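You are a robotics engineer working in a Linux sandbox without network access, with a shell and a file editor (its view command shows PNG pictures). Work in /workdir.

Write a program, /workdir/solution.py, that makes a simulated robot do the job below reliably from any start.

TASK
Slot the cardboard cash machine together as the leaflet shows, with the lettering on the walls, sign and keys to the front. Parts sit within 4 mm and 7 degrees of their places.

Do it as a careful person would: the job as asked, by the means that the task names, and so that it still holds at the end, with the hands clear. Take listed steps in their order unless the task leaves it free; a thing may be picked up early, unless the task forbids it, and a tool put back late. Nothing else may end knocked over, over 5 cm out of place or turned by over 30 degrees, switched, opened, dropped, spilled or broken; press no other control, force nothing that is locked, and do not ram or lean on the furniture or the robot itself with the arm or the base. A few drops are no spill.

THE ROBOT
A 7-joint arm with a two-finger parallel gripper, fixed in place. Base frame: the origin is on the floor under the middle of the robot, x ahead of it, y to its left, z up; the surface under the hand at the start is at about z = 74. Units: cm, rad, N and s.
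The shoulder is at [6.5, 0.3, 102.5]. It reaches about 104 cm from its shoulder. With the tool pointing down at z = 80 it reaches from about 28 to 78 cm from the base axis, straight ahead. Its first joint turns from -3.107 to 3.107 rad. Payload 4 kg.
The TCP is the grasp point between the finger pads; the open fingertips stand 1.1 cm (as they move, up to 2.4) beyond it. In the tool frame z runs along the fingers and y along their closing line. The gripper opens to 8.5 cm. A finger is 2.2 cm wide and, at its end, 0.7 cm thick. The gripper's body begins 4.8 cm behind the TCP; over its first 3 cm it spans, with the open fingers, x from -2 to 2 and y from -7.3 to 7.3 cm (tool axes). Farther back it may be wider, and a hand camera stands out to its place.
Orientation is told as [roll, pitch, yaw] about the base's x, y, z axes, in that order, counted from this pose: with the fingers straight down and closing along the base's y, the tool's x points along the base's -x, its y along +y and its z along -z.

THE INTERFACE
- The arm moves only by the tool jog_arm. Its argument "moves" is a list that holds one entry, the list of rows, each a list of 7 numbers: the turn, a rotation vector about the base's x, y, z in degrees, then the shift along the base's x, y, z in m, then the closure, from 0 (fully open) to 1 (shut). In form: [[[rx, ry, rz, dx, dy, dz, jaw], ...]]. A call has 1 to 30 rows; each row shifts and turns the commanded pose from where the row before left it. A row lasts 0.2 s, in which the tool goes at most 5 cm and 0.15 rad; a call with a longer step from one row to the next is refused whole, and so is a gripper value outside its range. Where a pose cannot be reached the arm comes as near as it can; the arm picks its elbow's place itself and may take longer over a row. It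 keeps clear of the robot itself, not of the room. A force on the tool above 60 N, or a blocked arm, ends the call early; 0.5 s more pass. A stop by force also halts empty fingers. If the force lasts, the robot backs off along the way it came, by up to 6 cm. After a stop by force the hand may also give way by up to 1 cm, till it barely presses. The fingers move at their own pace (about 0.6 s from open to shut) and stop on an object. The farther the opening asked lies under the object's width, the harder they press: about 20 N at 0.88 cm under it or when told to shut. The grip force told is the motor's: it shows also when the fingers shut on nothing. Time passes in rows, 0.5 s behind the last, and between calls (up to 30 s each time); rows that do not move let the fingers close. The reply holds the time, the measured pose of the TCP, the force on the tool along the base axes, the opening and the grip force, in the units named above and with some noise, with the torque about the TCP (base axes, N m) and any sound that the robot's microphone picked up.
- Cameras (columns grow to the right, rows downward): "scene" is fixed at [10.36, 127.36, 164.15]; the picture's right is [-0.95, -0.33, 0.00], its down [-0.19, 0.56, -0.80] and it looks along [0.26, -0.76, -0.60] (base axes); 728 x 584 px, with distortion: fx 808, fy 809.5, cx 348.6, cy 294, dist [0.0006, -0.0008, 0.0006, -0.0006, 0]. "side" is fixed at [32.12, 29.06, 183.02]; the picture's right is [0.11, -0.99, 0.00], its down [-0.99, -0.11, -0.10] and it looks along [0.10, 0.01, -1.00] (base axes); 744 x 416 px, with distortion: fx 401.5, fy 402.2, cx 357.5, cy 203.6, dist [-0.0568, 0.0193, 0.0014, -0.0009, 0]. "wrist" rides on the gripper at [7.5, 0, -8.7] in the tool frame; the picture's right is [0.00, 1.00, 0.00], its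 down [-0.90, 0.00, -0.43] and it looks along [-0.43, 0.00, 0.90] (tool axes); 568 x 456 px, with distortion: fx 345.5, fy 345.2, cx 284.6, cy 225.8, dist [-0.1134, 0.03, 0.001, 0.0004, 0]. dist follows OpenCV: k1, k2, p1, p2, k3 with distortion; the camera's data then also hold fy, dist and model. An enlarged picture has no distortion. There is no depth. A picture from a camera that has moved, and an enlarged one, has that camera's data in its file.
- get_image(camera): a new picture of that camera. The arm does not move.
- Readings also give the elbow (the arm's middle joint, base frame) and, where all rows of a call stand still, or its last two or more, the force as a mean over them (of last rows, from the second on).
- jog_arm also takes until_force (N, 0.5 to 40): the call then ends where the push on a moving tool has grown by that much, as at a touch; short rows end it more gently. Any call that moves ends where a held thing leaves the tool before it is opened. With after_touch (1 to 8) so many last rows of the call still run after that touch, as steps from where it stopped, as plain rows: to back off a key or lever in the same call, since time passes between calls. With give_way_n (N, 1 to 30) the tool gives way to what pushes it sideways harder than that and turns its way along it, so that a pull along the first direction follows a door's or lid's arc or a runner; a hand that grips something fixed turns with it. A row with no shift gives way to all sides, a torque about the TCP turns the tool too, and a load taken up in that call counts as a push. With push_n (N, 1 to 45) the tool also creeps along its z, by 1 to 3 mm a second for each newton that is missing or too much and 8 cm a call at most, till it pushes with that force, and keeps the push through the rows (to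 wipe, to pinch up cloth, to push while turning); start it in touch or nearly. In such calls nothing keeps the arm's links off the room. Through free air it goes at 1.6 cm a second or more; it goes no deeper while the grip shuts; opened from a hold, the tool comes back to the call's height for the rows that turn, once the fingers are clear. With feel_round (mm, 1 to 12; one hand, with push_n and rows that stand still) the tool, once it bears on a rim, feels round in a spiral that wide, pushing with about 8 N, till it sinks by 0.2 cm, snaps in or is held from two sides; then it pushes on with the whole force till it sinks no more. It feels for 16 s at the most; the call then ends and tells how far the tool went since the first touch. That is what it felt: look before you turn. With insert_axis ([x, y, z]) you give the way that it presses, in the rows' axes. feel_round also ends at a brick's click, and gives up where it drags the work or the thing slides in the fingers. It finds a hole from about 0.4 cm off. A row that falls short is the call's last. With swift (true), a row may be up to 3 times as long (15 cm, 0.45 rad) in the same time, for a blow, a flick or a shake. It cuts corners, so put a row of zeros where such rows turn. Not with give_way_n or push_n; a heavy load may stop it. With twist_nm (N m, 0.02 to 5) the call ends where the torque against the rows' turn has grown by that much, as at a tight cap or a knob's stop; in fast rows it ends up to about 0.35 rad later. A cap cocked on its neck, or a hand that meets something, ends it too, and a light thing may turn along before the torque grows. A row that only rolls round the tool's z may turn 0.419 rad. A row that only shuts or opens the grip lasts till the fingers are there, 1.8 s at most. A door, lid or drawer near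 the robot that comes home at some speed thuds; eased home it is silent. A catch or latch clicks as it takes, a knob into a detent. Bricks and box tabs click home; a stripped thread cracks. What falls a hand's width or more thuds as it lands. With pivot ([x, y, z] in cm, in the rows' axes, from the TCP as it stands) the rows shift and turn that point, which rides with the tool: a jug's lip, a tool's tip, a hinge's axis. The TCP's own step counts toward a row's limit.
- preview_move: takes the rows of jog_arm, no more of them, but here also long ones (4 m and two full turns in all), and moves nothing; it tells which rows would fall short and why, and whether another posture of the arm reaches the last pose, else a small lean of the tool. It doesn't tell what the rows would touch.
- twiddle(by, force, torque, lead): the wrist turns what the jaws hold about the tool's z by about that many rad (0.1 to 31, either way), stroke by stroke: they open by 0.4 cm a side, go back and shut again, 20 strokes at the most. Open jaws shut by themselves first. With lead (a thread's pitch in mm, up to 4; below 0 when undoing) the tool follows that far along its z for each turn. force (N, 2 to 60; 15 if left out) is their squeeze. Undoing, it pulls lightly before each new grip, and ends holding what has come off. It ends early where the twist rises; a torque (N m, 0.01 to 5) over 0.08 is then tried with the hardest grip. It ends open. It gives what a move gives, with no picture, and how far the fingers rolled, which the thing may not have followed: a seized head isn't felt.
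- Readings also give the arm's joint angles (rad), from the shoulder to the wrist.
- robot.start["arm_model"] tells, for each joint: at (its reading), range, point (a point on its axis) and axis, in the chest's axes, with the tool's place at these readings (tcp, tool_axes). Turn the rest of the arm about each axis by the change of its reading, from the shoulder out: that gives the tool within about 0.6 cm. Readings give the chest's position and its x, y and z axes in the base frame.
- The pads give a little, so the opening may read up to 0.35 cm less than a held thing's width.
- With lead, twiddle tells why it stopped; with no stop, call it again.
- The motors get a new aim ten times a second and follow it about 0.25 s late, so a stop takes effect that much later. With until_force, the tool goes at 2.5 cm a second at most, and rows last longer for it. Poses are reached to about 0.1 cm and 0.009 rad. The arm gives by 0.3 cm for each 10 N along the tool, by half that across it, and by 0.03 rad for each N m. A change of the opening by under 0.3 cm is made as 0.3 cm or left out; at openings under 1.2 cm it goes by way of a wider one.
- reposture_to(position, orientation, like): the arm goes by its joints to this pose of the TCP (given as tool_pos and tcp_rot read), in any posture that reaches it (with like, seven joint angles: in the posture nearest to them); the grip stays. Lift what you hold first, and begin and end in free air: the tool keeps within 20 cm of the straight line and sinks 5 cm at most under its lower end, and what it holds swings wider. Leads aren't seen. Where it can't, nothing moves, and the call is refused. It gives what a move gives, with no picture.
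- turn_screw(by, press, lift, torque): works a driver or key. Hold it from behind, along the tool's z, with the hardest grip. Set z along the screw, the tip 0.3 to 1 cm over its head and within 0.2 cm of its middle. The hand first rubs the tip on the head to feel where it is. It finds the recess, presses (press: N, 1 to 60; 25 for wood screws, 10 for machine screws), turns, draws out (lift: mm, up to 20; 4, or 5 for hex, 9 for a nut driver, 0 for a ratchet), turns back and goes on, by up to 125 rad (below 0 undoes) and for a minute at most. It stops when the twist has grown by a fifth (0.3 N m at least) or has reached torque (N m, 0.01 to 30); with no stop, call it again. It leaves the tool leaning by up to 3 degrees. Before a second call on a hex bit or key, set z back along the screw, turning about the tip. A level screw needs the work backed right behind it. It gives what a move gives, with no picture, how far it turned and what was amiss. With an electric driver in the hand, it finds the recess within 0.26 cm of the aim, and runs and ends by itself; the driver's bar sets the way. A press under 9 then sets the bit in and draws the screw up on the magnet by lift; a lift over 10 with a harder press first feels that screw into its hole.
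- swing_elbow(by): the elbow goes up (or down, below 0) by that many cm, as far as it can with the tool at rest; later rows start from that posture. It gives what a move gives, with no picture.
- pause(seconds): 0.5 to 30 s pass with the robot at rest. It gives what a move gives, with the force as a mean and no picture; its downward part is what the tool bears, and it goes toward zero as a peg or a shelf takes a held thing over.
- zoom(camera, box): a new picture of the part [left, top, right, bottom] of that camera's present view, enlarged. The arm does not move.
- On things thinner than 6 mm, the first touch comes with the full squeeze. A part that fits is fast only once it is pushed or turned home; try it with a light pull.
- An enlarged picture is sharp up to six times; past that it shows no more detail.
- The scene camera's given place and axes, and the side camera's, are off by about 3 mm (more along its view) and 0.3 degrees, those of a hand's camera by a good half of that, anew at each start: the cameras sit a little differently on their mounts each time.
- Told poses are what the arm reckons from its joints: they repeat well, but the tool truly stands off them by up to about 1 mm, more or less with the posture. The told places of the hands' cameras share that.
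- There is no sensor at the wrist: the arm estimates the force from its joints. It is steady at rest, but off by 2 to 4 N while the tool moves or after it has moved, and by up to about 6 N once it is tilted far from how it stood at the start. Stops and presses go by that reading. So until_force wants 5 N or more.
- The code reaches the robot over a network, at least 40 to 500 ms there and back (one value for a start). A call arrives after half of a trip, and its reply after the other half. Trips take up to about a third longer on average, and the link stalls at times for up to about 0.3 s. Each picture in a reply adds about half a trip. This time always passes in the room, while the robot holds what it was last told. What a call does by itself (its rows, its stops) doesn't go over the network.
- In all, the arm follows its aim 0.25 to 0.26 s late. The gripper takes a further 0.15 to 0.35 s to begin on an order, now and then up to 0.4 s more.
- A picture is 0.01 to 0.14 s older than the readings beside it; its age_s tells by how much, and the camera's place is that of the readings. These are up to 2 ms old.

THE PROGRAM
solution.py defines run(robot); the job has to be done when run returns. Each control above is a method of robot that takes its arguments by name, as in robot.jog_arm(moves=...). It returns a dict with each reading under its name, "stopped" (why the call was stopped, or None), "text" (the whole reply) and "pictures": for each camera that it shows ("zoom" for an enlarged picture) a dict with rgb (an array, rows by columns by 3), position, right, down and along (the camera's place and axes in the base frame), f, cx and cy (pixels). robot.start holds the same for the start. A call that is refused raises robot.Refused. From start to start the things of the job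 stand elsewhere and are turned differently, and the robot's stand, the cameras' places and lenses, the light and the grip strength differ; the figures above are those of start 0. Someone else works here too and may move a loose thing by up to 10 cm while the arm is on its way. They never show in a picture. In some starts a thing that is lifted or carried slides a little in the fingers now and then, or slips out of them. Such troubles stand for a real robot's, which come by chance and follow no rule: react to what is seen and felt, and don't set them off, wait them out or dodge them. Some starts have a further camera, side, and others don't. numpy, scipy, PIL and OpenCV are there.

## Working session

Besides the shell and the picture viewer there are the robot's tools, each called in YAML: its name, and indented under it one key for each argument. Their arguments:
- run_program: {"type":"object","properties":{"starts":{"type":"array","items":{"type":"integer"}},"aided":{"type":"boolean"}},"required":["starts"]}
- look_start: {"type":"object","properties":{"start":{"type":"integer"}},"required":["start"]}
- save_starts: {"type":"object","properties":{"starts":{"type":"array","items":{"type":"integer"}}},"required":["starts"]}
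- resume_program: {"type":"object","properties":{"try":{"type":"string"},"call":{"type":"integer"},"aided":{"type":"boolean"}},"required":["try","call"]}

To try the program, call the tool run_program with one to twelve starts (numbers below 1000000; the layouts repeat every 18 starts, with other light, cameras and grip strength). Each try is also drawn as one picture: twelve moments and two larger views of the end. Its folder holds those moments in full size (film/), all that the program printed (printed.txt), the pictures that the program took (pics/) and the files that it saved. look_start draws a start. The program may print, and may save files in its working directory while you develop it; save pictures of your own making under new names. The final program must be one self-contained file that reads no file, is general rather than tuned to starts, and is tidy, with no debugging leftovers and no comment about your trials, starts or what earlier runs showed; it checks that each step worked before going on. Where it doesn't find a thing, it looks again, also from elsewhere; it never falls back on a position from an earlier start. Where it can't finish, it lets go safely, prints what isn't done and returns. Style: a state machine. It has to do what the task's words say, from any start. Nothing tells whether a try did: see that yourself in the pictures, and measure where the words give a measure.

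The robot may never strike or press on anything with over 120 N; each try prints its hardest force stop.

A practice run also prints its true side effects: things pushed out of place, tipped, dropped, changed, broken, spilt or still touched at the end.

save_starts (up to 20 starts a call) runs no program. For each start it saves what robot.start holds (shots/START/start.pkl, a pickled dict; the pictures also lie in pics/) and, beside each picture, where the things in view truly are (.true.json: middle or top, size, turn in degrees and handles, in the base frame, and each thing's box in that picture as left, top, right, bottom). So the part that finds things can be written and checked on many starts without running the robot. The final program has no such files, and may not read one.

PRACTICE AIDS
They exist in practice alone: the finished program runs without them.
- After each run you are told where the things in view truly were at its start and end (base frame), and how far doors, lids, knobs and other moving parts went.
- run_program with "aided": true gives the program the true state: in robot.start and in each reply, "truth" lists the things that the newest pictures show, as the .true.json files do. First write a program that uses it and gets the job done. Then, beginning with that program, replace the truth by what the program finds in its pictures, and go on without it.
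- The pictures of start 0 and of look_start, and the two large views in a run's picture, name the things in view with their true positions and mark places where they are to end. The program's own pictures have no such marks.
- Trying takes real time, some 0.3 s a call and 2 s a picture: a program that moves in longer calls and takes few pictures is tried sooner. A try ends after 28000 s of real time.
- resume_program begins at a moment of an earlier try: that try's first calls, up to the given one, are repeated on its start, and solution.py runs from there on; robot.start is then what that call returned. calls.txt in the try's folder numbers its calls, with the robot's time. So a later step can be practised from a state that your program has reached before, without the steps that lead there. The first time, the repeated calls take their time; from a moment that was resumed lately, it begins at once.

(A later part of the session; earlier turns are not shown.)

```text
truly, at the end (base frame, cm): yellow motor middle [49.3, -13.4, 75.7], turned 1.0 degrees; red battery middle [47.6, 23.5, 77.2], turned 117.0 degrees; card sleeve middle [49.5, -2.5, 77.5], turned -90.0 degrees; white receipt roll middle [40.6, 38.9, 75.1], turned 83.0 degrees; roller bearer middle [50.0, 53.5, 77.4], turned 0.0 degrees; roller bearer middle [50.0, 49.3, 77.4], turned 0.0 degrees; note roller middle [47.0, 41.5, 76.3], turned 0.0 degrees; note roller middle [52.0, 41.5, 76.3], turned 0.0 degrees; play money bundle middle [47.0, 29.6, 75.4], turned -78.0 degrees; side wall middle [53.0, 62.5, 82.9], turned 0.0 degrees; side wall middle [53.0, 58.0, 82.9], turned 0.0 degrees; front wall middle [65.0, -5.0, 77.8], turned -90.0 degrees; back wall middle [75.0, -5.0, 81.8], turned -90.0 degrees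; screen panel middle [70.0, -5.0, 78.8], turned -90.0 degrees; deck panel middle [70.8, 52.5, 77.0], turned -90.0 degrees; key block middle [46.1, 14.7, 75.4], turned 163.0 degrees
     fit group [0] [ 0.621  0.24  -0.047 -0.051 -0.045  0.001] 0.97 700 sd [0.04 0.04 0.08]
     fit group [0] [-0.007 -0.016  0.041 -0.077 -0.118 -0.032] 0.96 700 sd [0.04 0.04 0.09]
     fit group [0] [ 0.633  0.208 -0.05  -0.049 -0.043 -2.999] 0.97 700 sd [0.04 0.04 0.08]
     fit group [0] [-0.01  -0.016  0.046 -0.081 -0.117 -0.036] 0.96 700 sd [0.04 0.04 0.09]
     fit group [0] [ 0.606  0.27  -0.045 -0.05  -0.046  3.   ] 0.97 700 sd [0.04 0.04 0.08]
     fit group [0] [-0.007 -0.014  0.039 -0.075 -0.119 -0.033] 0.96 700 sd [0.04 0.04 0.09]
     fit group [0] [-0.507  1.193 -0.048 -0.052 -0.049  5.997] 0.97 700 sd [0.04 0.04 0.08]
     fit group [0] [-0.008 -0.016  0.042 -0.075 -0.118 -0.029] 0.96 700 sd [0.04 0.04 0.09]
   2 jog 14 t 4.9 [64.74, 23.33, 94.02] [0.0, -0.003, -1.571] F [4.0, 0.9, 1.1] w 8.51 0.0 q [0.5, 0.9, 0.4, 0.9, -0.3, 1.4, 1.3] 4s 
     fit BASE [3] [ 0.362 -0.406  0.04  -0.382 -0.195  0.22 ] 0.99 500 sd [0.01 0.01 0.02]
   5 jog 25 t 11.3 [64.56, 25.26, 94.07] [-0.003, 0.005, 1.571] F [0.5, -1.4, 0.7] w 8.51 0.0 q [0.7, 1.0, 0.9, 0.8, -0.7, 1.6, -1.6] 6s 
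     fit BASE [6] [ 0.549 -0.161  0.053  0.037  0.023  0.259] 0.91 487 sd [0.01 0.01 0.02]
   8 jog 13 t 15.2 [63.66, 24.3, 93.95] [0.007, -0.004, -3.14] F [1.6, -0.2, 0.0] w 8.51 0.0 q [0.7, 0.9, 0.7, 0.9, -0.5, 1.5, -0.1] 3s 
     fit BASE [9] [ 0.311 -0.181  0.049 -0.291 -0.014  0.279] 0.99 500 sd [0.01 0.01 0.02]
     fit PADS [10] [-0.192 -0.168 -0.06   0.011 -0.109 -0.145] 0.84 128 sd [0.03 0.02 0.03]
     fit PADS [11] [-0.176 -0.1   -0.061 -0.026 -0.118 -0.13 ] 0.75 128 sd [0.03 0.02 0.03]
   13 jog 6 t 18.7 [47.08, 29.96, 96.13] [-0.004, 0.005, 3.142] F [1.9, 2.1, 0.3] w 8.51 0.0 q [1.1, 0.6, 0.7, 1.4, -0.4, 1.3, -0.3] 3s 
   16 jog 6 t 21.2 [47.05, 8.99, 96.04] [-0.005, 0.002, -3.141] F [0.6, 3.4, -0.9] w 8.51 0.1 q [0.8, 0.4, 0.8, 1.7, -0.3, 1.1, 0.1] 2s 
   19 jog 7 t 23.9 [47.13, -11.95, 96.03] [0.0, -0.005, -3.14] F [0.2, 2.9, 1.4] w 8.51 0.0 q [0.3, 0.4, 0.8, 1.7, -0.4, 1.1, 0.6] 4s 
K [65.073 23.947 76.573 -0.015 -0.006  0.093] mount [ 0.152 -0.157  0.003  0.055 -0.125  0.075] 47.07349348068237

start 14: the program ran to its end; ended at 30 s after 24 calls; force stops 0; side effects: none; picture: runs/011_start14/film.png
truly, at the start (base frame, cm): yellow motor middle [17.2, -50.6, 75.7], turned -15.0 degrees; red battery middle [21.7, -38.0, 76.4], turned 49.0 degrees; card sleeve middle [11.4, -56.1, 77.5], turned -143.0 degrees; white receipt roll middle [21.4, -47.0, 76.3], turned 167.0 degrees; roller bearer middle [59.0, -11.7, 77.4], turned -45.0 degrees; roller bearer middle [56.1, -14.6, 77.4], turned -45.0 degrees; note roller middle [48.4, -18.0, 76.3], turned -45.0 degrees; note roller middle [52.0, -21.6, 76.3], turned -45.0 degrees; play money bundle middle [39.5, -26.3, 75.4], turned -22.0 degrees; side wall middle [67.5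, -7.4, 82.9], turned -45.0 degrees; side wall middle [64.3, -10.6, 82.9], turned -45.0 degrees; front wall middle [28.3, -63.6, 77.8], turned -135.0 degrees; back wall middle [35.3, -70.7, 81.8], turned -135.0 degrees; screen panel middle [31.8, -67.2, 78.8], turned -135.0 degrees; deck panel middle [73.1, -27.1, 77.0], turned -135.0 degrees; key block middle [34.3, -35.0, 75.4], turned -135.0 degrees
truly, at the end (base frame, cm): yellow motor middle [17.2, -50.6, 75.7], turned -15.0 degrees; red battery middle [21.7, -38.0, 76.4], turned 49.0 degrees; card sleeve middle [11.4, -56.1, 77.5], turned -143.0 degrees; white receipt roll middle [21.4, -47.0, 76.3], turned 167.0 degrees; roller bearer middle [59.0, -11.7, 77.4], turned -45.0 degrees; roller bearer middle [56.1, -14.6, 77.4], turned -45.0 degrees; note roller middle [48.4, -18.0, 76.3], turned -45.0 degrees; note roller middle [52.0, -21.6, 76.3], turned -45.0 degrees; play money bundle middle [39.5, -26.3, 75.4], turned -22.0 degrees; side wall middle [67.5, -7.4, 82.9], turned -45.0 degrees; side wall middle [64.3, -10.6, 82.9], turned -45.0 degrees; front wall middle [28.3, -63.6, 77.8], turned -135.0 degrees; back wall middle [35.3, -70.7, 81.8], turned -135.0 degrees; screen panel middle [31.8, -67.2, 78.8], turned -135.0 degrees; deck panel middle [73.1, -27.1, 77.0], turned -135.0 degrees; key block middle [34.3, -35.0, 75.4], turned -135.0 degrees
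     fit group [0] [ 0.18  -0.822  0.056  0.028 -0.004 -0.216] 0.96 700 sd [0.04 0.05 0.11]
     fit group [0] [-0.014  0.036  0.075  0.079 -0.029  0.018] 0.95 700 sd [0.04 0.06 0.12]
     fit group [0] [ 0.217 -0.807  0.073  0.035 -0.009  2.781] 0.95 700 sd [0.04 0.05 0.1 ]
     fit group [0] [-0.009  0.035  0.064  0.077 -0.027  0.021] 0.95 700 sd [0.04 0.06 0.12]
     fit group [0] [ 0.141 -0.816  0.091  0.034 -0.009 -3.195] 0.94 700 sd [0.04 0.05 0.1 ]
     fit group [0] [-0.022  0.032  0.061  0.082 -0.033  0.006] 0.95 700 sd [0.04 0.06 0.12]
     fit group [0] [ 0.261 -0.795  0.073  0.034 -0.005  5.776] 0.95 700 sd [0.04 0.05 0.1 ]
     fit group [0] [-0.011  0.035  0.063  0.078 -0.028  0.027] 0.95 700 sd [0.04 0.06 0.12]
   2 jog 30 t 8.0 [47.91, -43.44, 99.73] [-0.005, -0.002, -2.362] F [-0.6, 1.7, -0.4] w 8.53 0.0 q [-1.1, 0.9, -0.8, 0.9, 0.6, 1.6, 1.3] 6s 
   3 jog 2 t 9.2 [47.95, -43.5, 93.97] [0.0, 0.0, -2.363] F [0.0, 1.5, -0.6] w 8.53 0.0 q [-1.1, 0.9, -0.8, 1.0, 0.6, 1.4, 1.2] 2s 
     fit BASE [4] [ 0.095 -0.166  0.119 -0.145  0.007  0.262] 0.97 494 sd [0.01 0.01 0.02]
   6 jog 25 t 15.5 [49.58, -41.79, 94.03] [0.0, -0.007, 0.785] F [-0.1, 0.7, -0.2] w 8.53 0.1 q [-0.8, 0.8, -0.2, 1.0, 0.1, 1.3, -1.7] 5s 
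     fit BASE [7] [ 0.721 -0.2    0.14  -0.055 -0.091  0.285] 0.89 481 sd [0.01 0.01 0.02]
   9 jog 13 t 19.5 [47.8, -42.07, 93.97] [0.002, 0.002, 2.353] F [-1.0, 0.7, 0.3] w 8.53 0.0 q [-1.0, 0.8, -0.5, 1.1, 0.4, 1.3, -0.2] 3s 
     fit BASE [10] [ 0.423  0.136  0.146 -0.015 -0.119  0.31 ] 0.98 500 sd [0.01 0.01 0.02]
     fit PADS [11] [ 0.063 -0.286 -0.115  0.043  0.154 -0.163] 0.92 128 sd [0.02 0.02 0.02]
     fit PADS [12] [ 0.088 -0.2   -0.146  0.063 -0.027 -0.014] 0.72 128 sd [0.03 0.02 0.03]
   14 jog 6 t 22.7 [40.28, -26.06, 95.92] [0.003, 0.003, 2.351] F [0.0, 1.0, -0.1] w 8.53 0.1 q [-1.1, 0.4, -0.6, 1.7, 0.3, 1.1, -0.4] 3s 
   17 jog 6 t 25.8 [25.67, -41.04, 96.1] [0.0, 0.002, 2.361] F [-0.2, 0.4, 0.6] w 8.53 0.1 q [-1.5, 0.5, -0.6, 1.6, 0.3, 1.1, 0.1] 3s 
   20 jog 7 t 28.7 [10.57, -55.8, 95.97] [-0.002, 0.002, 2.36] F [-0.5, -0.8, -0.1] w 8.53 0.0 q [-1.7, 0.7, -0.5, 1.2, 0.3, 1.3, 0.5] 3s 
K [ 48.722 -43.064  76.582  -0.012  -0.002 -44.983] mount [0.236 0.01  0.167 0.042 0.07  0.108] 51.095499992370605

start 16: the program ran to its end; ended at 28 s after 24 calls; force stops 0; side effects: none; picture: runs/011_start16/film.png
truly, at the start (base frame, cm): yellow motor middle [44.2, -14.5, 75.7], turned -35.0 degrees; red battery middle [44.5, 18.2, 77.2], turned 100.0 degrees; card sleeve middle [45.9, -2.6, 77.5], turned -147.0 degrees; white receipt roll middle [45.5, 12.0, 76.3], turned -64.0 degrees; roller bearer middle [50.0, 53.5, 77.4], turned 0.0 degrees; roller bearer middle [50.0, 49.3, 77.4], turned 0.0 degrees; note roller middle [47.0, 41.5, 76.3], turned 0.0 degrees; note roller middle [52.0, 41.5, 76.3], turned 0.0 degrees; play money bundle middle [46.6, 28.5, 75.4], turned 50.0 degrees; side wall middle [53.0, 62.5, 82.9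], turned 0.0 degrees; side wall middle [53.0, 58.0, 82.9], turned 0.0 degrees; front wall middle [65.0, -5.0, 77.8], turned -90.0 degrees; back wall middle [75.0, -5.0, 81.8], turned -90.0 degrees; screen panel middle [70.0, -5.0, 78.8], turned -90.0 degrees; deck panel middle [70.8, 52.5, 77.0], turned -90.0 degrees; key block middle [49.0, 19.5, 75.4], turned -90.0 degrees
truly, at the end (base frame, cm): yellow motor middle [44.2, -14.5, 75.7], turned -35.0 degrees; red battery middle [44.5, 18.2, 77.2], turned 100.0 degrees; card sleeve middle [45.9, -2.6, 77.5], turned -147.0 degrees; white receipt roll middle [45.5, 12.0, 76.3], turned -64.0 degrees; roller bearer middle [50.0, 53.5, 77.4], turned 0.0 degrees; roller bearer middle [50.0, 49.3, 77.4], turned 0.0 degrees; note roller middle [47.0, 41.5, 76.3], turned 0.0 degrees; note roller middle [52.0, 41.5, 76.3], turned 0.0 degrees; play money bundle middle [46.6, 28.5, 75.4], turned 50.0 degrees; side wall middle [53.0, 62.5, 82.9], turned 0.0 degrees; side wall middle [53.0, 58.0, 82.9], turned 0.0 degrees; front wall middle [65.0, -5.0, 77.8], turned -90.0 degrees; back wall middle [75.0, -5.0, 81.8], turned -90.0 degrees; screen panel middle [70.0, -5.0, 78.8], turned -90.0 degrees; deck panel middle [70.8, 52.5, 77.0], turned -90.0 degrees; key block middle [49.0, 19.5, 75.4], turned -90.0 degrees
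     fit group [0] [ 0.108 -0.271  0.058  0.101 -0.065  0.127] 0.93 700 sd [0.07 0.05 0.09]
     fit group [0] [-0.022  0.043  0.032  0.097 -0.171  0.03 ] 0.94 700 sd [0.07 0.06 0.09]
     fit group [0] [ 1.046 -1.329  0.052  0.101 -0.067 -2.869] 0.94 700 sd [0.07 0.05 0.09]
     fit group [0] [-0.045  0.049  0.054  0.104 -0.115  0.02 ] 0.93 700 sd [0.07 0.06 0.09]
     fit group [0] [ 0.124 -0.267  0.056  0.1   -0.064  3.125] 0.93 700 sd [0.07 0.05 0.09]
     fit group [0] [-0.014  0.04   0.039  0.124 -0.143  0.036] 0.94 700 sd [0.07 0.06 0.09]
     fit group [0] [ 0.949 -1.362  0.077  0.107 -0.066 -5.855] 0.95 700 sd [0.07 0.05 0.08]
     fit group [0] [-0.02   0.033  0.032  0.102 -0.117  0.004] 0.94 700 sd [0.07 0.06 0.09]
   2 jog 30 t 7.8 [61.84, 17.76, 108.5] [0.003, -0.002, -2.241] F [-0.2, -0.1, -1.2] w 8.51 0.2 q [0.2, 0.7, -0.2, 0.7, 0.2, 1.7, 0.5] 7s 
   3 jog 9 t 10.4 [64.91, 23.8, 93.92] [0.002, 0.0, -1.569] F [-0.8, -0.4, -1.0] w 8.51 0.1 q [0.3, 0.9, -0.3, 0.8, 0.2, 1.4, 1.1] 4s 
     fit BASE [4] [-0.073 -0.557  0.222 -0.173 -0.103 -0.132] 0.99 490 sd [0.01 0.01 0.02]
   6 jog 25 t 16.4 [65.14, 25.53, 94.04] [-0.002, 0.002, 1.574] F [-0.2, 0.9, -0.2] w 8.51 0.0 q [0.5, 0.9, 0.3, 0.8, -0.2, 1.5, -1.9] 5s 
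     fit BASE [7] [ 0.03  -0.865  0.235  0.019 -0.133 -0.108] 0.9 475 sd [0.01 0.01 0.02]
   9 jog 13 t 20.0 [64.1, 24.77, 94.04] [0.001, -0.002, -3.142] F [0.4, 0.6, -1.0] w 8.51 0.0 q [0.4, 0.9, 0.0, 0.8, -0.0, 1.4, -0.4] 3s 
     fit BASE [10] [ 0.142 -0.646  0.214 -0.14   0.026 -0.108] 0.99 500 sd [0.01 0.01 0.02]
     fit PADS [11] [ 0.057  0.053 -0.219  0.097 -0.057 -0.053] 0.84 128 sd [0.02 0.02 0.02]
     fit PADS [12] [ 0.089  0.125 -0.242  0.111 -0.096  0.01 ] 0.69 128 sd [0.03 0.02 0.03]
   14 jog 6 t 22.7 [46.95, 30.03, 96.09] [0.001, 0.002, 3.14] F [0.5, -1.1, -0.1] w 8.51 0.0 q [0.6, 0.5, -0.0, 1.4, 0.0, 1.2, -0.6] 2s 
   17 jog 7 t 25.1 [47.09, 9.01, 96.06] [-0.005, -0.002, -3.14] F [-0.3, -0.7, -0.9] w 8.51 0.0 q [0.2, 0.4, 0.0, 1.7, -0.0, 1.1, -0.2] 2s 
   20 jog 6 t 27.4 [47.03, -12.06, 96.07] [-0.005, -0.002, -3.14] F [-1.6, -0.3, -0.6] w 8.51 0.1 q [-0.2, 0.4, 0.1, 1.7, -0.1, 1.1, 0.3] 2s 
K [65.097 24.1   76.578 -0.01  -0.002  0.044] mount [-0.1   -0.006  0.271  0.014  0.143  0.064] 50.90992546081543

start 17: the program ran to its end; ended at 34 s after 24 calls; force stops 0; side effects: none; picture: runs/011_start17/film.png
truly, at the start (base frame, cm): yellow motor middle [42.5, 5.0, 75.5], turned -155.0 degrees; red battery middle [45.6, -3.2, 77.2], turned 20.0 degrees; card sleeve middle [52.2, -7.6, 77.5], turned 167.0 degrees; white receipt roll middle [52.0, -19.1, 76.3], turned 151.0 degrees; roller bearer middle [50.0, 48.5, 77.4], turned 0.0 degrees; roller bearer middle [50.0, 44.3, 77.4], turned 0.0 degrees; note roller middle [47.0, 36.5, 76.3], turned 0.0 degrees; note roller middle [52.0, 36.5, 76.3], turned 0.0 degrees; play money bundle middle [47.3, 23.1, 75.4], turned -1.0 degrees; side wall middle [53.0, 57.5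, 82.9], turned 0.0 degrees; side wall middle [53.0, 53.0, 82.9], turned 0.0 degrees; front wall middle [65.0, -10.0, 77.8], turned -90.0 degrees; back wall middle [75.0, -10.0, 81.8], turned -90.0 degrees; screen panel middle [70.0, -10.0, 78.8], turned -90.0 degrees; deck panel middle [70.8, 47.5, 77.0], turned -90.0 degrees; key block middle [49.0, 14.5, 75.4], turned -90.0 degrees
truly, at the end (base frame, cm): yellow motor middle [42.5, 5.0, 75.5], turned -155.0 degrees; red battery middle [45.6, -3.2, 77.2], turned 20.0 degrees; card sleeve middle [52.2, -7.6, 77.5], turned 167.0 degrees; white receipt roll middle [52.0, -19.1, 76.3], turned 151.0 degrees; roller bearer middle [50.0, 48.5, 77.4], turned 0.0 degrees; roller bearer middle [50.0, 44.3, 77.4], turned 0.0 degrees; note roller middle [47.0, 36.5, 76.3], turned 0.0 degrees; note roller middle [52.0, 36.5, 76.3], turned 0.0 degrees; play money bundle middle [47.3, 23.1, 75.4], turned -1.0 degrees; side wall middle [53.0, 57.5, 82.9], turned 0.0 degrees; side wall middle [53.0, 53.0, 82.9], turned 0.0 degrees; front wall middle [65.0, -10.0, 77.8], turned -90.0 degrees; back wall middle [75.0, -10.0, 81.8], turned -90.0 degrees; screen panel middle [70.0, -10.0, 78.8], turned -90.0 degrees; deck panel middle [70.8, 47.5, 77.0], turned -90.0 degrees; key block middle [49.0, 14.5, 75.4], turned -90.0 degrees
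     fit group [0] [-0.278 -0.513  0.326  0.012 -0.021 -0.056] 0.93 700 sd [0.04 0.06 0.13]
     fit group [0] [-0.065  0.124  0.254  0.111 -0.078  0.051] 0.94 700 sd [0.05 0.08 0.15]
     fit group [0] [-0.251 -0.529  0.322  0.01  -0.018  2.941] 0.93 700 sd [0.04 0.06 0.13]
     fit group [0] [-0.063  0.127  0.255  0.112 -0.077  0.056] 0.94 700 sd [0.05 0.08 0.15]
     fit group [0] [-0.305 -0.498  0.323  0.011 -0.02  -3.055] 0.93 700 sd [0.04 0.06 0.13]
     fit group [0] [-0.065  0.124  0.256  0.111 -0.078  0.051] 0.94 700 sd [0.05 0.08 0.15]
     fit group [0] [ 0.767 -0.427  0.342  0.005 -0.007  5.939] 0.93 700 sd [0.04 0.06 0.13]
     fit group [0] [-0.064  0.122  0.251  0.116 -0.082  0.06 ] 0.94 700 sd [0.05 0.08 0.15]
   2 jog 30 t 8.3 [61.19, 12.69, 109.09] [0.002, -0.002, -2.248] F [-1.1, 0.6, -1.2] w 8.52 0.0 q [0.1, 0.7, -0.3, 0.8, 0.2, 1.7, 0.6] 6s 
   3 jog 9 t 10.8 [64.66, 18.4, 93.99] [0.0, 0.002, -1.574] F [1.2, 2.2, -1.4] w 8.52 0.1 q [0.1, 0.9, -0.4, 0.9, 0.3, 1.4, 1.1] 4s 
     fit BASE [4] [ 0.142 -0.472  0.08  -0.196  0.099 -0.219] 0.99 500 sd [0.01 0.01 0.02]
   6 jog 25 t 17.4 [65.15, 20.57, 94.0] [0.002, -0.005, 1.569] F [0.7, 1.3, 0.0] w 8.52 0.1 q [0.4, 0.9, 0.2, 0.9, -0.2, 1.4, -1.8] 5s 
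     fit BASE [7] [ 0.377 -0.365  0.135 -0.024 -0.1   -0.184] 0.91 482 sd [0.01 0.01 0.02]
   9 jog 13 t 21.6 [63.54, 19.49, 93.96] [0.002, 0.004, 3.14] F [1.9, 1.1, -1.0] w 8.52 0.0 q [0.3, 0.8, -0.1, 1.0, 0.1, 1.3, -0.4] 3s 
     fit BASE [10] [ 0.219 -0.293  0.097 -0.002 -0.103 -0.151] 0.99 500 sd [0.01 0.01 0.02]
     fit PADS [11] [-0.042  0.024 -0.099  0.087  0.067  0.07 ] 0.85 128 sd [0.03 0.02 0.02]
     fit PADS [12] [-0.011  0.097 -0.133  0.042 -0.011  0.109] 0.71 128 sd [0.03 0.02 0.03]
   14 jog 6 t 25.4 [46.96, 25.09, 96.05] [0.002, 0.005, -3.138] F [-0.1, 1.0, -1.0] w 8.52 0.1 q [0.4, 0.5, -0.2, 1.5, 0.1, 1.1, -0.6] 2s 
   17 jog 7 t 28.3 [46.98, 4.07, 96.03] [-0.002, 0.0, 3.138] F [0.7, 1.6, -1.5] w 8.52 0.0 q [0.0, 0.3, -0.1, 1.7, 0.0, 1.1, -0.1] 2s 
   20 jog 6 t 32.0 [47.0, -16.78, 96.09] [0.0, 0.0, 3.14] F [-1.8, 0.7, -0.5] w 8.52 0.0 q [-0.4, 0.4, 0.0, 1.6, -0.0, 1.1, 0.4] 3s 
K [64.916 19.234 76.571 -0.012 -0.003 -0.081] mount [-0.079 -0.07   0.107  0.041  0.218 -0.012] 56.011603355407715
```

```bash
cd /workdir && ls -la && wc -l src/*.py && cat src/a_geom.py
```

```text
total 176
drwxr-xr-x  8 agent agent  4096 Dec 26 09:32 .
drwxr-xr-x 22 root  root   4096 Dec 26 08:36 ..
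-rw-r--r--  1 agent agent   873 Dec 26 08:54 ba.py
-rw-r--r--  1 agent agent   264 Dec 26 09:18 build.py
-rw-r--r--  1 agent agent   440 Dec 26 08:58 cal0.pkl
-rw-r--r--  1 agent agent   474 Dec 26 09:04 cal1.pkl
-rw-r--r--  1 agent agent  1138 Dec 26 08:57 dev.py
-rw-r--r--  1 agent agent  2482 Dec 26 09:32 hooks.py
-rw-r--r--  1 agent agent  1355 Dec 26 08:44 kin.py
-rw-r--r--  1 agent agent  5031 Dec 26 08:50 lib0.py
-rw-r--r--  1 agent agent   499 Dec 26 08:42 montage.py
-rw-r--r--  1 agent agent   434 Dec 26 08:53 mv.py
-rw-r--r--  1 agent agent  1273 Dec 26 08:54 ortho.py
drwxr-xr-x  2 agent agent  4096 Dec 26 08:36 pics
drwxr-xr-x 23 agent agent  4096 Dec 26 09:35 runs
drwxr-xr-x 20 agent agent  4096 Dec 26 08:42 shots
-rw-r--r--  1 agent agent 51059 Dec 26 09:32 solution.py
drwxr-xr-x  2 agent agent  4096 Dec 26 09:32 src
drwxr-xr-x  3 agent agent  4096 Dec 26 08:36 start0
-rw-r--r--  1 agent agent  1553 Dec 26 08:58 t1.py
-rw-r--r--  1 agent agent   282 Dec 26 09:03 t2.py
-rw-r--r--  1 agent agent  1592 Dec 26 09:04 t3.py
-rw-r--r--  1 agent agent  1017 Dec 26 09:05 t4.py
-rw-r--r--  1 agent agent  1425 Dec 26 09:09 t5.py
-rw-r--r--  1 agent agent  1655 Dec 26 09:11 t6.py
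-rw-r--r--  1 agent agent   764 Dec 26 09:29 t7.py
-rw-r--r--  1 agent agent   475 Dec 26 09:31 t8.py
drwxr-xr-x  2 agent agent  4096 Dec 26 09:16 v
-rw-r--r--  1 agent agent  4004 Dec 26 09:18 x1.py
-rw-r--r--  1 agent agent   179 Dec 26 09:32 x2.py
  270 src/a_geom.py
  194 src/b_parts.py
  195 src/c_vision.py
  166 src/d_arm.py
   97 src/e_plan.py
   40 src/f_find.py
   51 src/g_job.py
 1013 total
from functools import cached_property, lru_cache

import cv2
import numpy as np
from scipy.ndimage import maximum_filter1d
from scipy.optimize import least_squares
from scipy.spatial.transform import Rotation

# ----------------------------------------------------------------------------
# Poses (4 x 4, cm) and solids
# ----------------------------------------------------------------------------

X, Y, Z = np.eye(3)
norm = np.linalg.norm


def unit(v):
    v = np.asarray(v, float)
    return v / np.maximum(norm(v, axis=-1, keepdims=True), 1e-12)


def thinned(rows, most):
    return rows[np.linspace(0, len(rows) - 1, most).astype(int)] if len(rows) > most else rows


def pose(p=(0, 0, 0), R=None):
    T = np.eye(4)
    T[:3, 3] = p
    if R is not None:
        T[:3, :3] = R
    return T


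def turn(axis, degrees):
    return Rotation.from_rotvec(unit(axis) * np.radians(degrees)).as_matrix()


def inv(T):
    return pose(-T[:3, :3].T @ T[:3, 3], T[:3, :3].T)


def apply(T, points):
    return np.asarray(points, float) @ T[:3, :3].T + T[:3, 3]


def step(d):
    """The pose of a shift and a rotation vector, given as six numbers."""
    return pose(d[:3], Rotation.from_rotvec(d[3:]).as_matrix())


def unstep(T):
    return np.r_[T[:3, 3], Rotation.from_matrix(T[:3, :3]).as_rotvec()]


def shifted(T, d):
    return pose(d) @ T


def apart(A, B):
    """The distance (cm) and the angle (degrees) between two poses."""
    d = unstep(inv(A) @ B)
    return norm(d[:3]), np.degrees(norm(d[3:]))


def between(A, B, share):
    """The pose that lies this share of the straight way from A to B."""
    return A @ step(unstep(inv(A) @ B) * share)


def spread(shift, degrees, axes=None, pivot=(0, 0, 0)):
    """A 6 x 6 basis of likely pose errors, along and about axes through a pivot."""
    axes = np.eye(3) if axes is None else axes
    B = np.zeros((6, 6))
    B[:3, :3] = axes * np.broadcast_to(shift, 3)
    B[3:, 3:] = axes * np.radians(np.broadcast_to(degrees, 3))
    B[:3, 3:] = np.cross(pivot, B[3:, 3:].T).T
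    return B


def rect(u, v, width, height):
    w, h = width / 2, height / 2
    return [(u - w, v - h), (u + w, v - h), (u + w, v + h), (u - w, v + h)]


def circle(u, v, diameter, sides=28):
    a = np.arange(sides) * 2 * np.pi / sides
    return np.c_[u + diameter / 2 * np.cos(a), v + diameter / 2 * np.sin(a)]


def rounded(u, v, width, height, radius):
    a = np.radians([0, 30, 60, 90])
    corners = rect(u, v, width - 2 * radius, height - 2 * radius)
    return [(x + radius * np.cos(b), y + radius * np.sin(b))
            for k, (x, y) in enumerate(corners) for b in a + np.pi * (1 + k / 2)]


class Prism:
    """An outline with holes, drawn out from lo to hi along the axis 'x', 'y' or 'z'.

    The outline's coordinates are the two other axes, in alphabetical order.
    """

    def __init__(self, axis, lo, hi, outline, holes=(), colour='card'):
        k = 'xyz'.index(axis)
        self.axes = np.eye(3)[[i for i in range(3) if i != k] + [k]]
        self.lo, self.hi, self.colour = lo, hi, colour
        starts, ends, before = [], [], []
        for i, loop in enumerate([outline, *holes]):
            a = np.array(loop, float)
            if (cv2.contourArea(a.astype(np.float32), True) > 0) != (i == 0):
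                a = a[::-1]
            starts.append(a)
            ends.append(np.roll(a, -1, 0))
            before.append(np.roll(a, 1, 0))
        self.a, self.b, before = np.vstack(starts), np.vstack(ends), np.vstack(before)
        self.out = unit((self.b - self.a)[:, ::-1] * [1, -1])
        self.out_before = unit((self.a - before)[:, ::-1] * [1, -1])
        self.low, self.high = np.r_[self.a.min(0), lo], np.r_[self.a.max(0), hi]

    def lift(self, uv, w):
        return np.c_[uv, np.broadcast_to(w, len(uv))] @ self.axes

    def encloses(self, uv):
        u, v = uv[:, :1], uv[:, 1:2]
        (au, av), (bu, bv) = self.a.T, self.b.T
        crossing = ((av > v) != (bv > v)) & (u < au + (v - av) * (bu - au) / (bv - av + 1e-12))
        return crossing.sum(1) % 2 == 1

    def gaps(self, points):
        """The distance of each point from the solid, negative inside it."""
        p = points @ self.axes.T
        e = self.b - self.a
        d = p[:, None, :2] - self.a
        t = np.clip((d * e).sum(2) / (e * e).sum(1), 0, 1)
        side = norm(d - t[..., None] * e, axis=2).min(1) * np.where(self.encloses(p), -1, 1)
        cap = np.maximum(self.lo - p[:, 2], p[:, 2] - self.hi)
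        return np.hypot(side.clip(0), cap.clip(0)) + np.minimum(np.maximum(side, cap), 0)

    def blocks(self, points, eye):
        """Whether the solid lies between each point and the eye."""
        p = points @ self.axes.T
        d = self.axes @ eye - p
        d[np.abs(d) < 1e-9] = 1e-9
        t = np.sort([(self.low + 0.01 - p) / d, (self.high - 0.01 - p) / d], 0)
        t0, t1 = t[0].max(1).clip(0.04 / norm(d, axis=1)), t[1].min(1).clip(None, 1)
        hit = t0 < t1
        if hit.any():
            s = p[hit, :2] + t0[hit, None] * d[hit, :2]
            r = (t1 - t0)[hit, None] * d[hit, :2]
            e, g = self.b - self.a, self.a - s[:, None]
            det = r[:, :1] * e[:, 1] - r[:, 1:] * e[:, 0] + 1e-12
            along = (g[..., 0] * e[:, 1] - g[..., 1] * e[:, 0]) / det
            on = (g[..., 0] * r[:, 1:] - g[..., 1] * r[:, :1]) / det
            hit[hit] = self.encloses(s) | ((along > 0) & (along < 1) & (on > 0) & (on < 1)).any(1)
        return hit

    def edges(self, spacing):
        """Points on the convex edges, each with its direction and its two faces' normals."""
        rows = []
        up = self.axes[2]
        a0, a1 = self.lift(self.a, self.lo), self.lift(self.a, self.hi)
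        run, out = self.lift(self.b - self.a, 0), self.lift(self.out, 0)
        before = self.lift(self.out_before, 0)
        for i in range(len(self.a)):
            lines = [(a0[i], run[i], -up, out[i]), (a1[i], run[i], up, out[i])]
            if before[i] @ run[i] < 0:
                lines.append((a0[i], a1[i] - a0[i], before[i], out[i]))
            for start, d, n1, n2 in lines:
                n = max(1, round(norm(d) / spacing))
                rows += [(start + d * (j + 0.5) / n, unit(d), n1, n2) for j in range(n)]
        return np.array(rows)

    def skin(self, spacing):
        """Points on the faces, each with its normal."""
        n = np.maximum(2, np.round((self.high - self.low) / spacing)).astype(int)
        u, v, w = (self.low[i] + (np.arange(n[i]) + 0.5) / n[i] * (self.high - self.low)[i]
                   for i in range(3))
        uv = np.stack(np.meshgrid(u, v), -1).reshape(-1, 2)
        uv = uv[self.encloses(uv)]
        rows = [(p, s * self.axes[2]) for h, s in ((self.lo, -1), (self.hi, 1))
                for p in self.lift(uv, h)]
        ends = np.cumsum(norm(self.b - self.a, axis=1))
        for s in np.arange(spacing / 2, ends[-1], spacing):
            i = np.searchsorted(ends, s)
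            at = self.b[i] - unit(self.b[i] - self.a[i]) * (ends[i] - s)
            rows += [(np.r_[at, h] @ self.axes, np.r_[self.out[i], 0] @ self.axes) for h in w]
        return np.array(rows)


def box(x, y, z, colour='card'):
    return Prism('z', z[0], z[1], rect(np.mean(x), np.mean(y), np.ptp(x), np.ptp(y)), colour=colour)


class Shape:
    """A rigid body made of prisms."""

    def __init__(self, *prisms, spacing=0.3):
        self.prisms, self.spacing = prisms, spacing
        self.corners = np.vstack([p.lift(p.a, h) for p in prisms for h in (p.lo, p.hi)])
        self.low, self.high = self.corners.min(0), self.corners.max(0)

    @cached_property
    def edges(self):
        return np.vstack([self.exposed(p, p.edges(self.spacing)) for p in self.prisms])

    @cached_property
    def skin(self):
        """Points on the surface with their normals, and the names of their colours."""
        skins = [self.exposed(p, p.skin(2 * self.spacing)) for p in self.prisms]
        return np.vstack(skins), np.concatenate([[p.colour] * len(s) for p, s in zip(self.prisms, skins)])

    def exposed(self, prism, rows):
        for other in self.prisms:
            if other is not prism:
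                rows = rows[other.gaps(rows[:, 0]) > -0.01]
        return rows

    def gaps(self, T, points, within=2.0):
        """The points' distances from the body at the pose T, told up to a limit."""
        p = apply(inv(T), points)
        gap = np.full(len(p), within)
        close = np.flatnonzero(((p > self.low - within) & (p < self.high + within)).all(1))
        for prism in self.prisms if len(close) else ():
            q = p[close] @ prism.axes.T
            near = close[((q > prism.low - within) & (q < prism.high + within)).all(1)]
            if len(near):
                gap[near] = np.minimum(gap[near], prism.gaps(p[near]))
        return gap

    def blocks(self, T, points, eye):
        back = inv(T)
        p, eye = apply(back, points), apply(back, eye)
        lowest, highest = np.minimum(p.min(0), eye), np.maximum(p.max(0), eye)
        if (lowest > self.high).any() or (highest < self.low).any():
            return np.zeros(len(p), bool)
        return np.any([prism.blocks(p, eye) for prism in self.prisms], 0)


class Group:
    """Several bodies, each a shape with its pose, taken as one."""

    def __init__(self, bodies):
        self.bodies = list(bodies)
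        self.edges = np.vstack([shape.edges @ T[:3, :3].T + np.outer([1, 0, 0, 0], T[:3, 3])
                                for shape, T in self.bodies])

    def blocks(self, T, points, eye):
        return np.any([shape.blocks(T @ at, points, eye) for shape, at in self.bodies], 0)



class Obstacles:
    """Bodies that a moving shape has to keep clear of."""

    def __init__(self, bodies):
        self.bodies = list(bodies)
        self.points = Group(self.bodies).edges[:, 0]
        corners = [apply(T, shape.corners) for shape, T in self.bodies]
        self.low, self.high = (np.array([f(c, 0) for c in corners]) for f in (np.min, np.max))

    def gap(self, shape, T, within):
        """The least distance of the shape at the pose T from them, told up to a limit."""
        corners = apply(T, shape.corners)
        low, high = corners.min(0) - within, corners.max(0) + within
        near = self.points[((self.points > low) & (self.points < high)).all(1)]
        gap = shape.gaps(T, near, within).min(initial=within)
        for i in np.flatnonzero(((self.high > low) & (self.low < high)).all(1)):
            body, at = self.bodies[i]
            gap = min(gap, body.gaps(at, corners, within).min())
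        return gap
```

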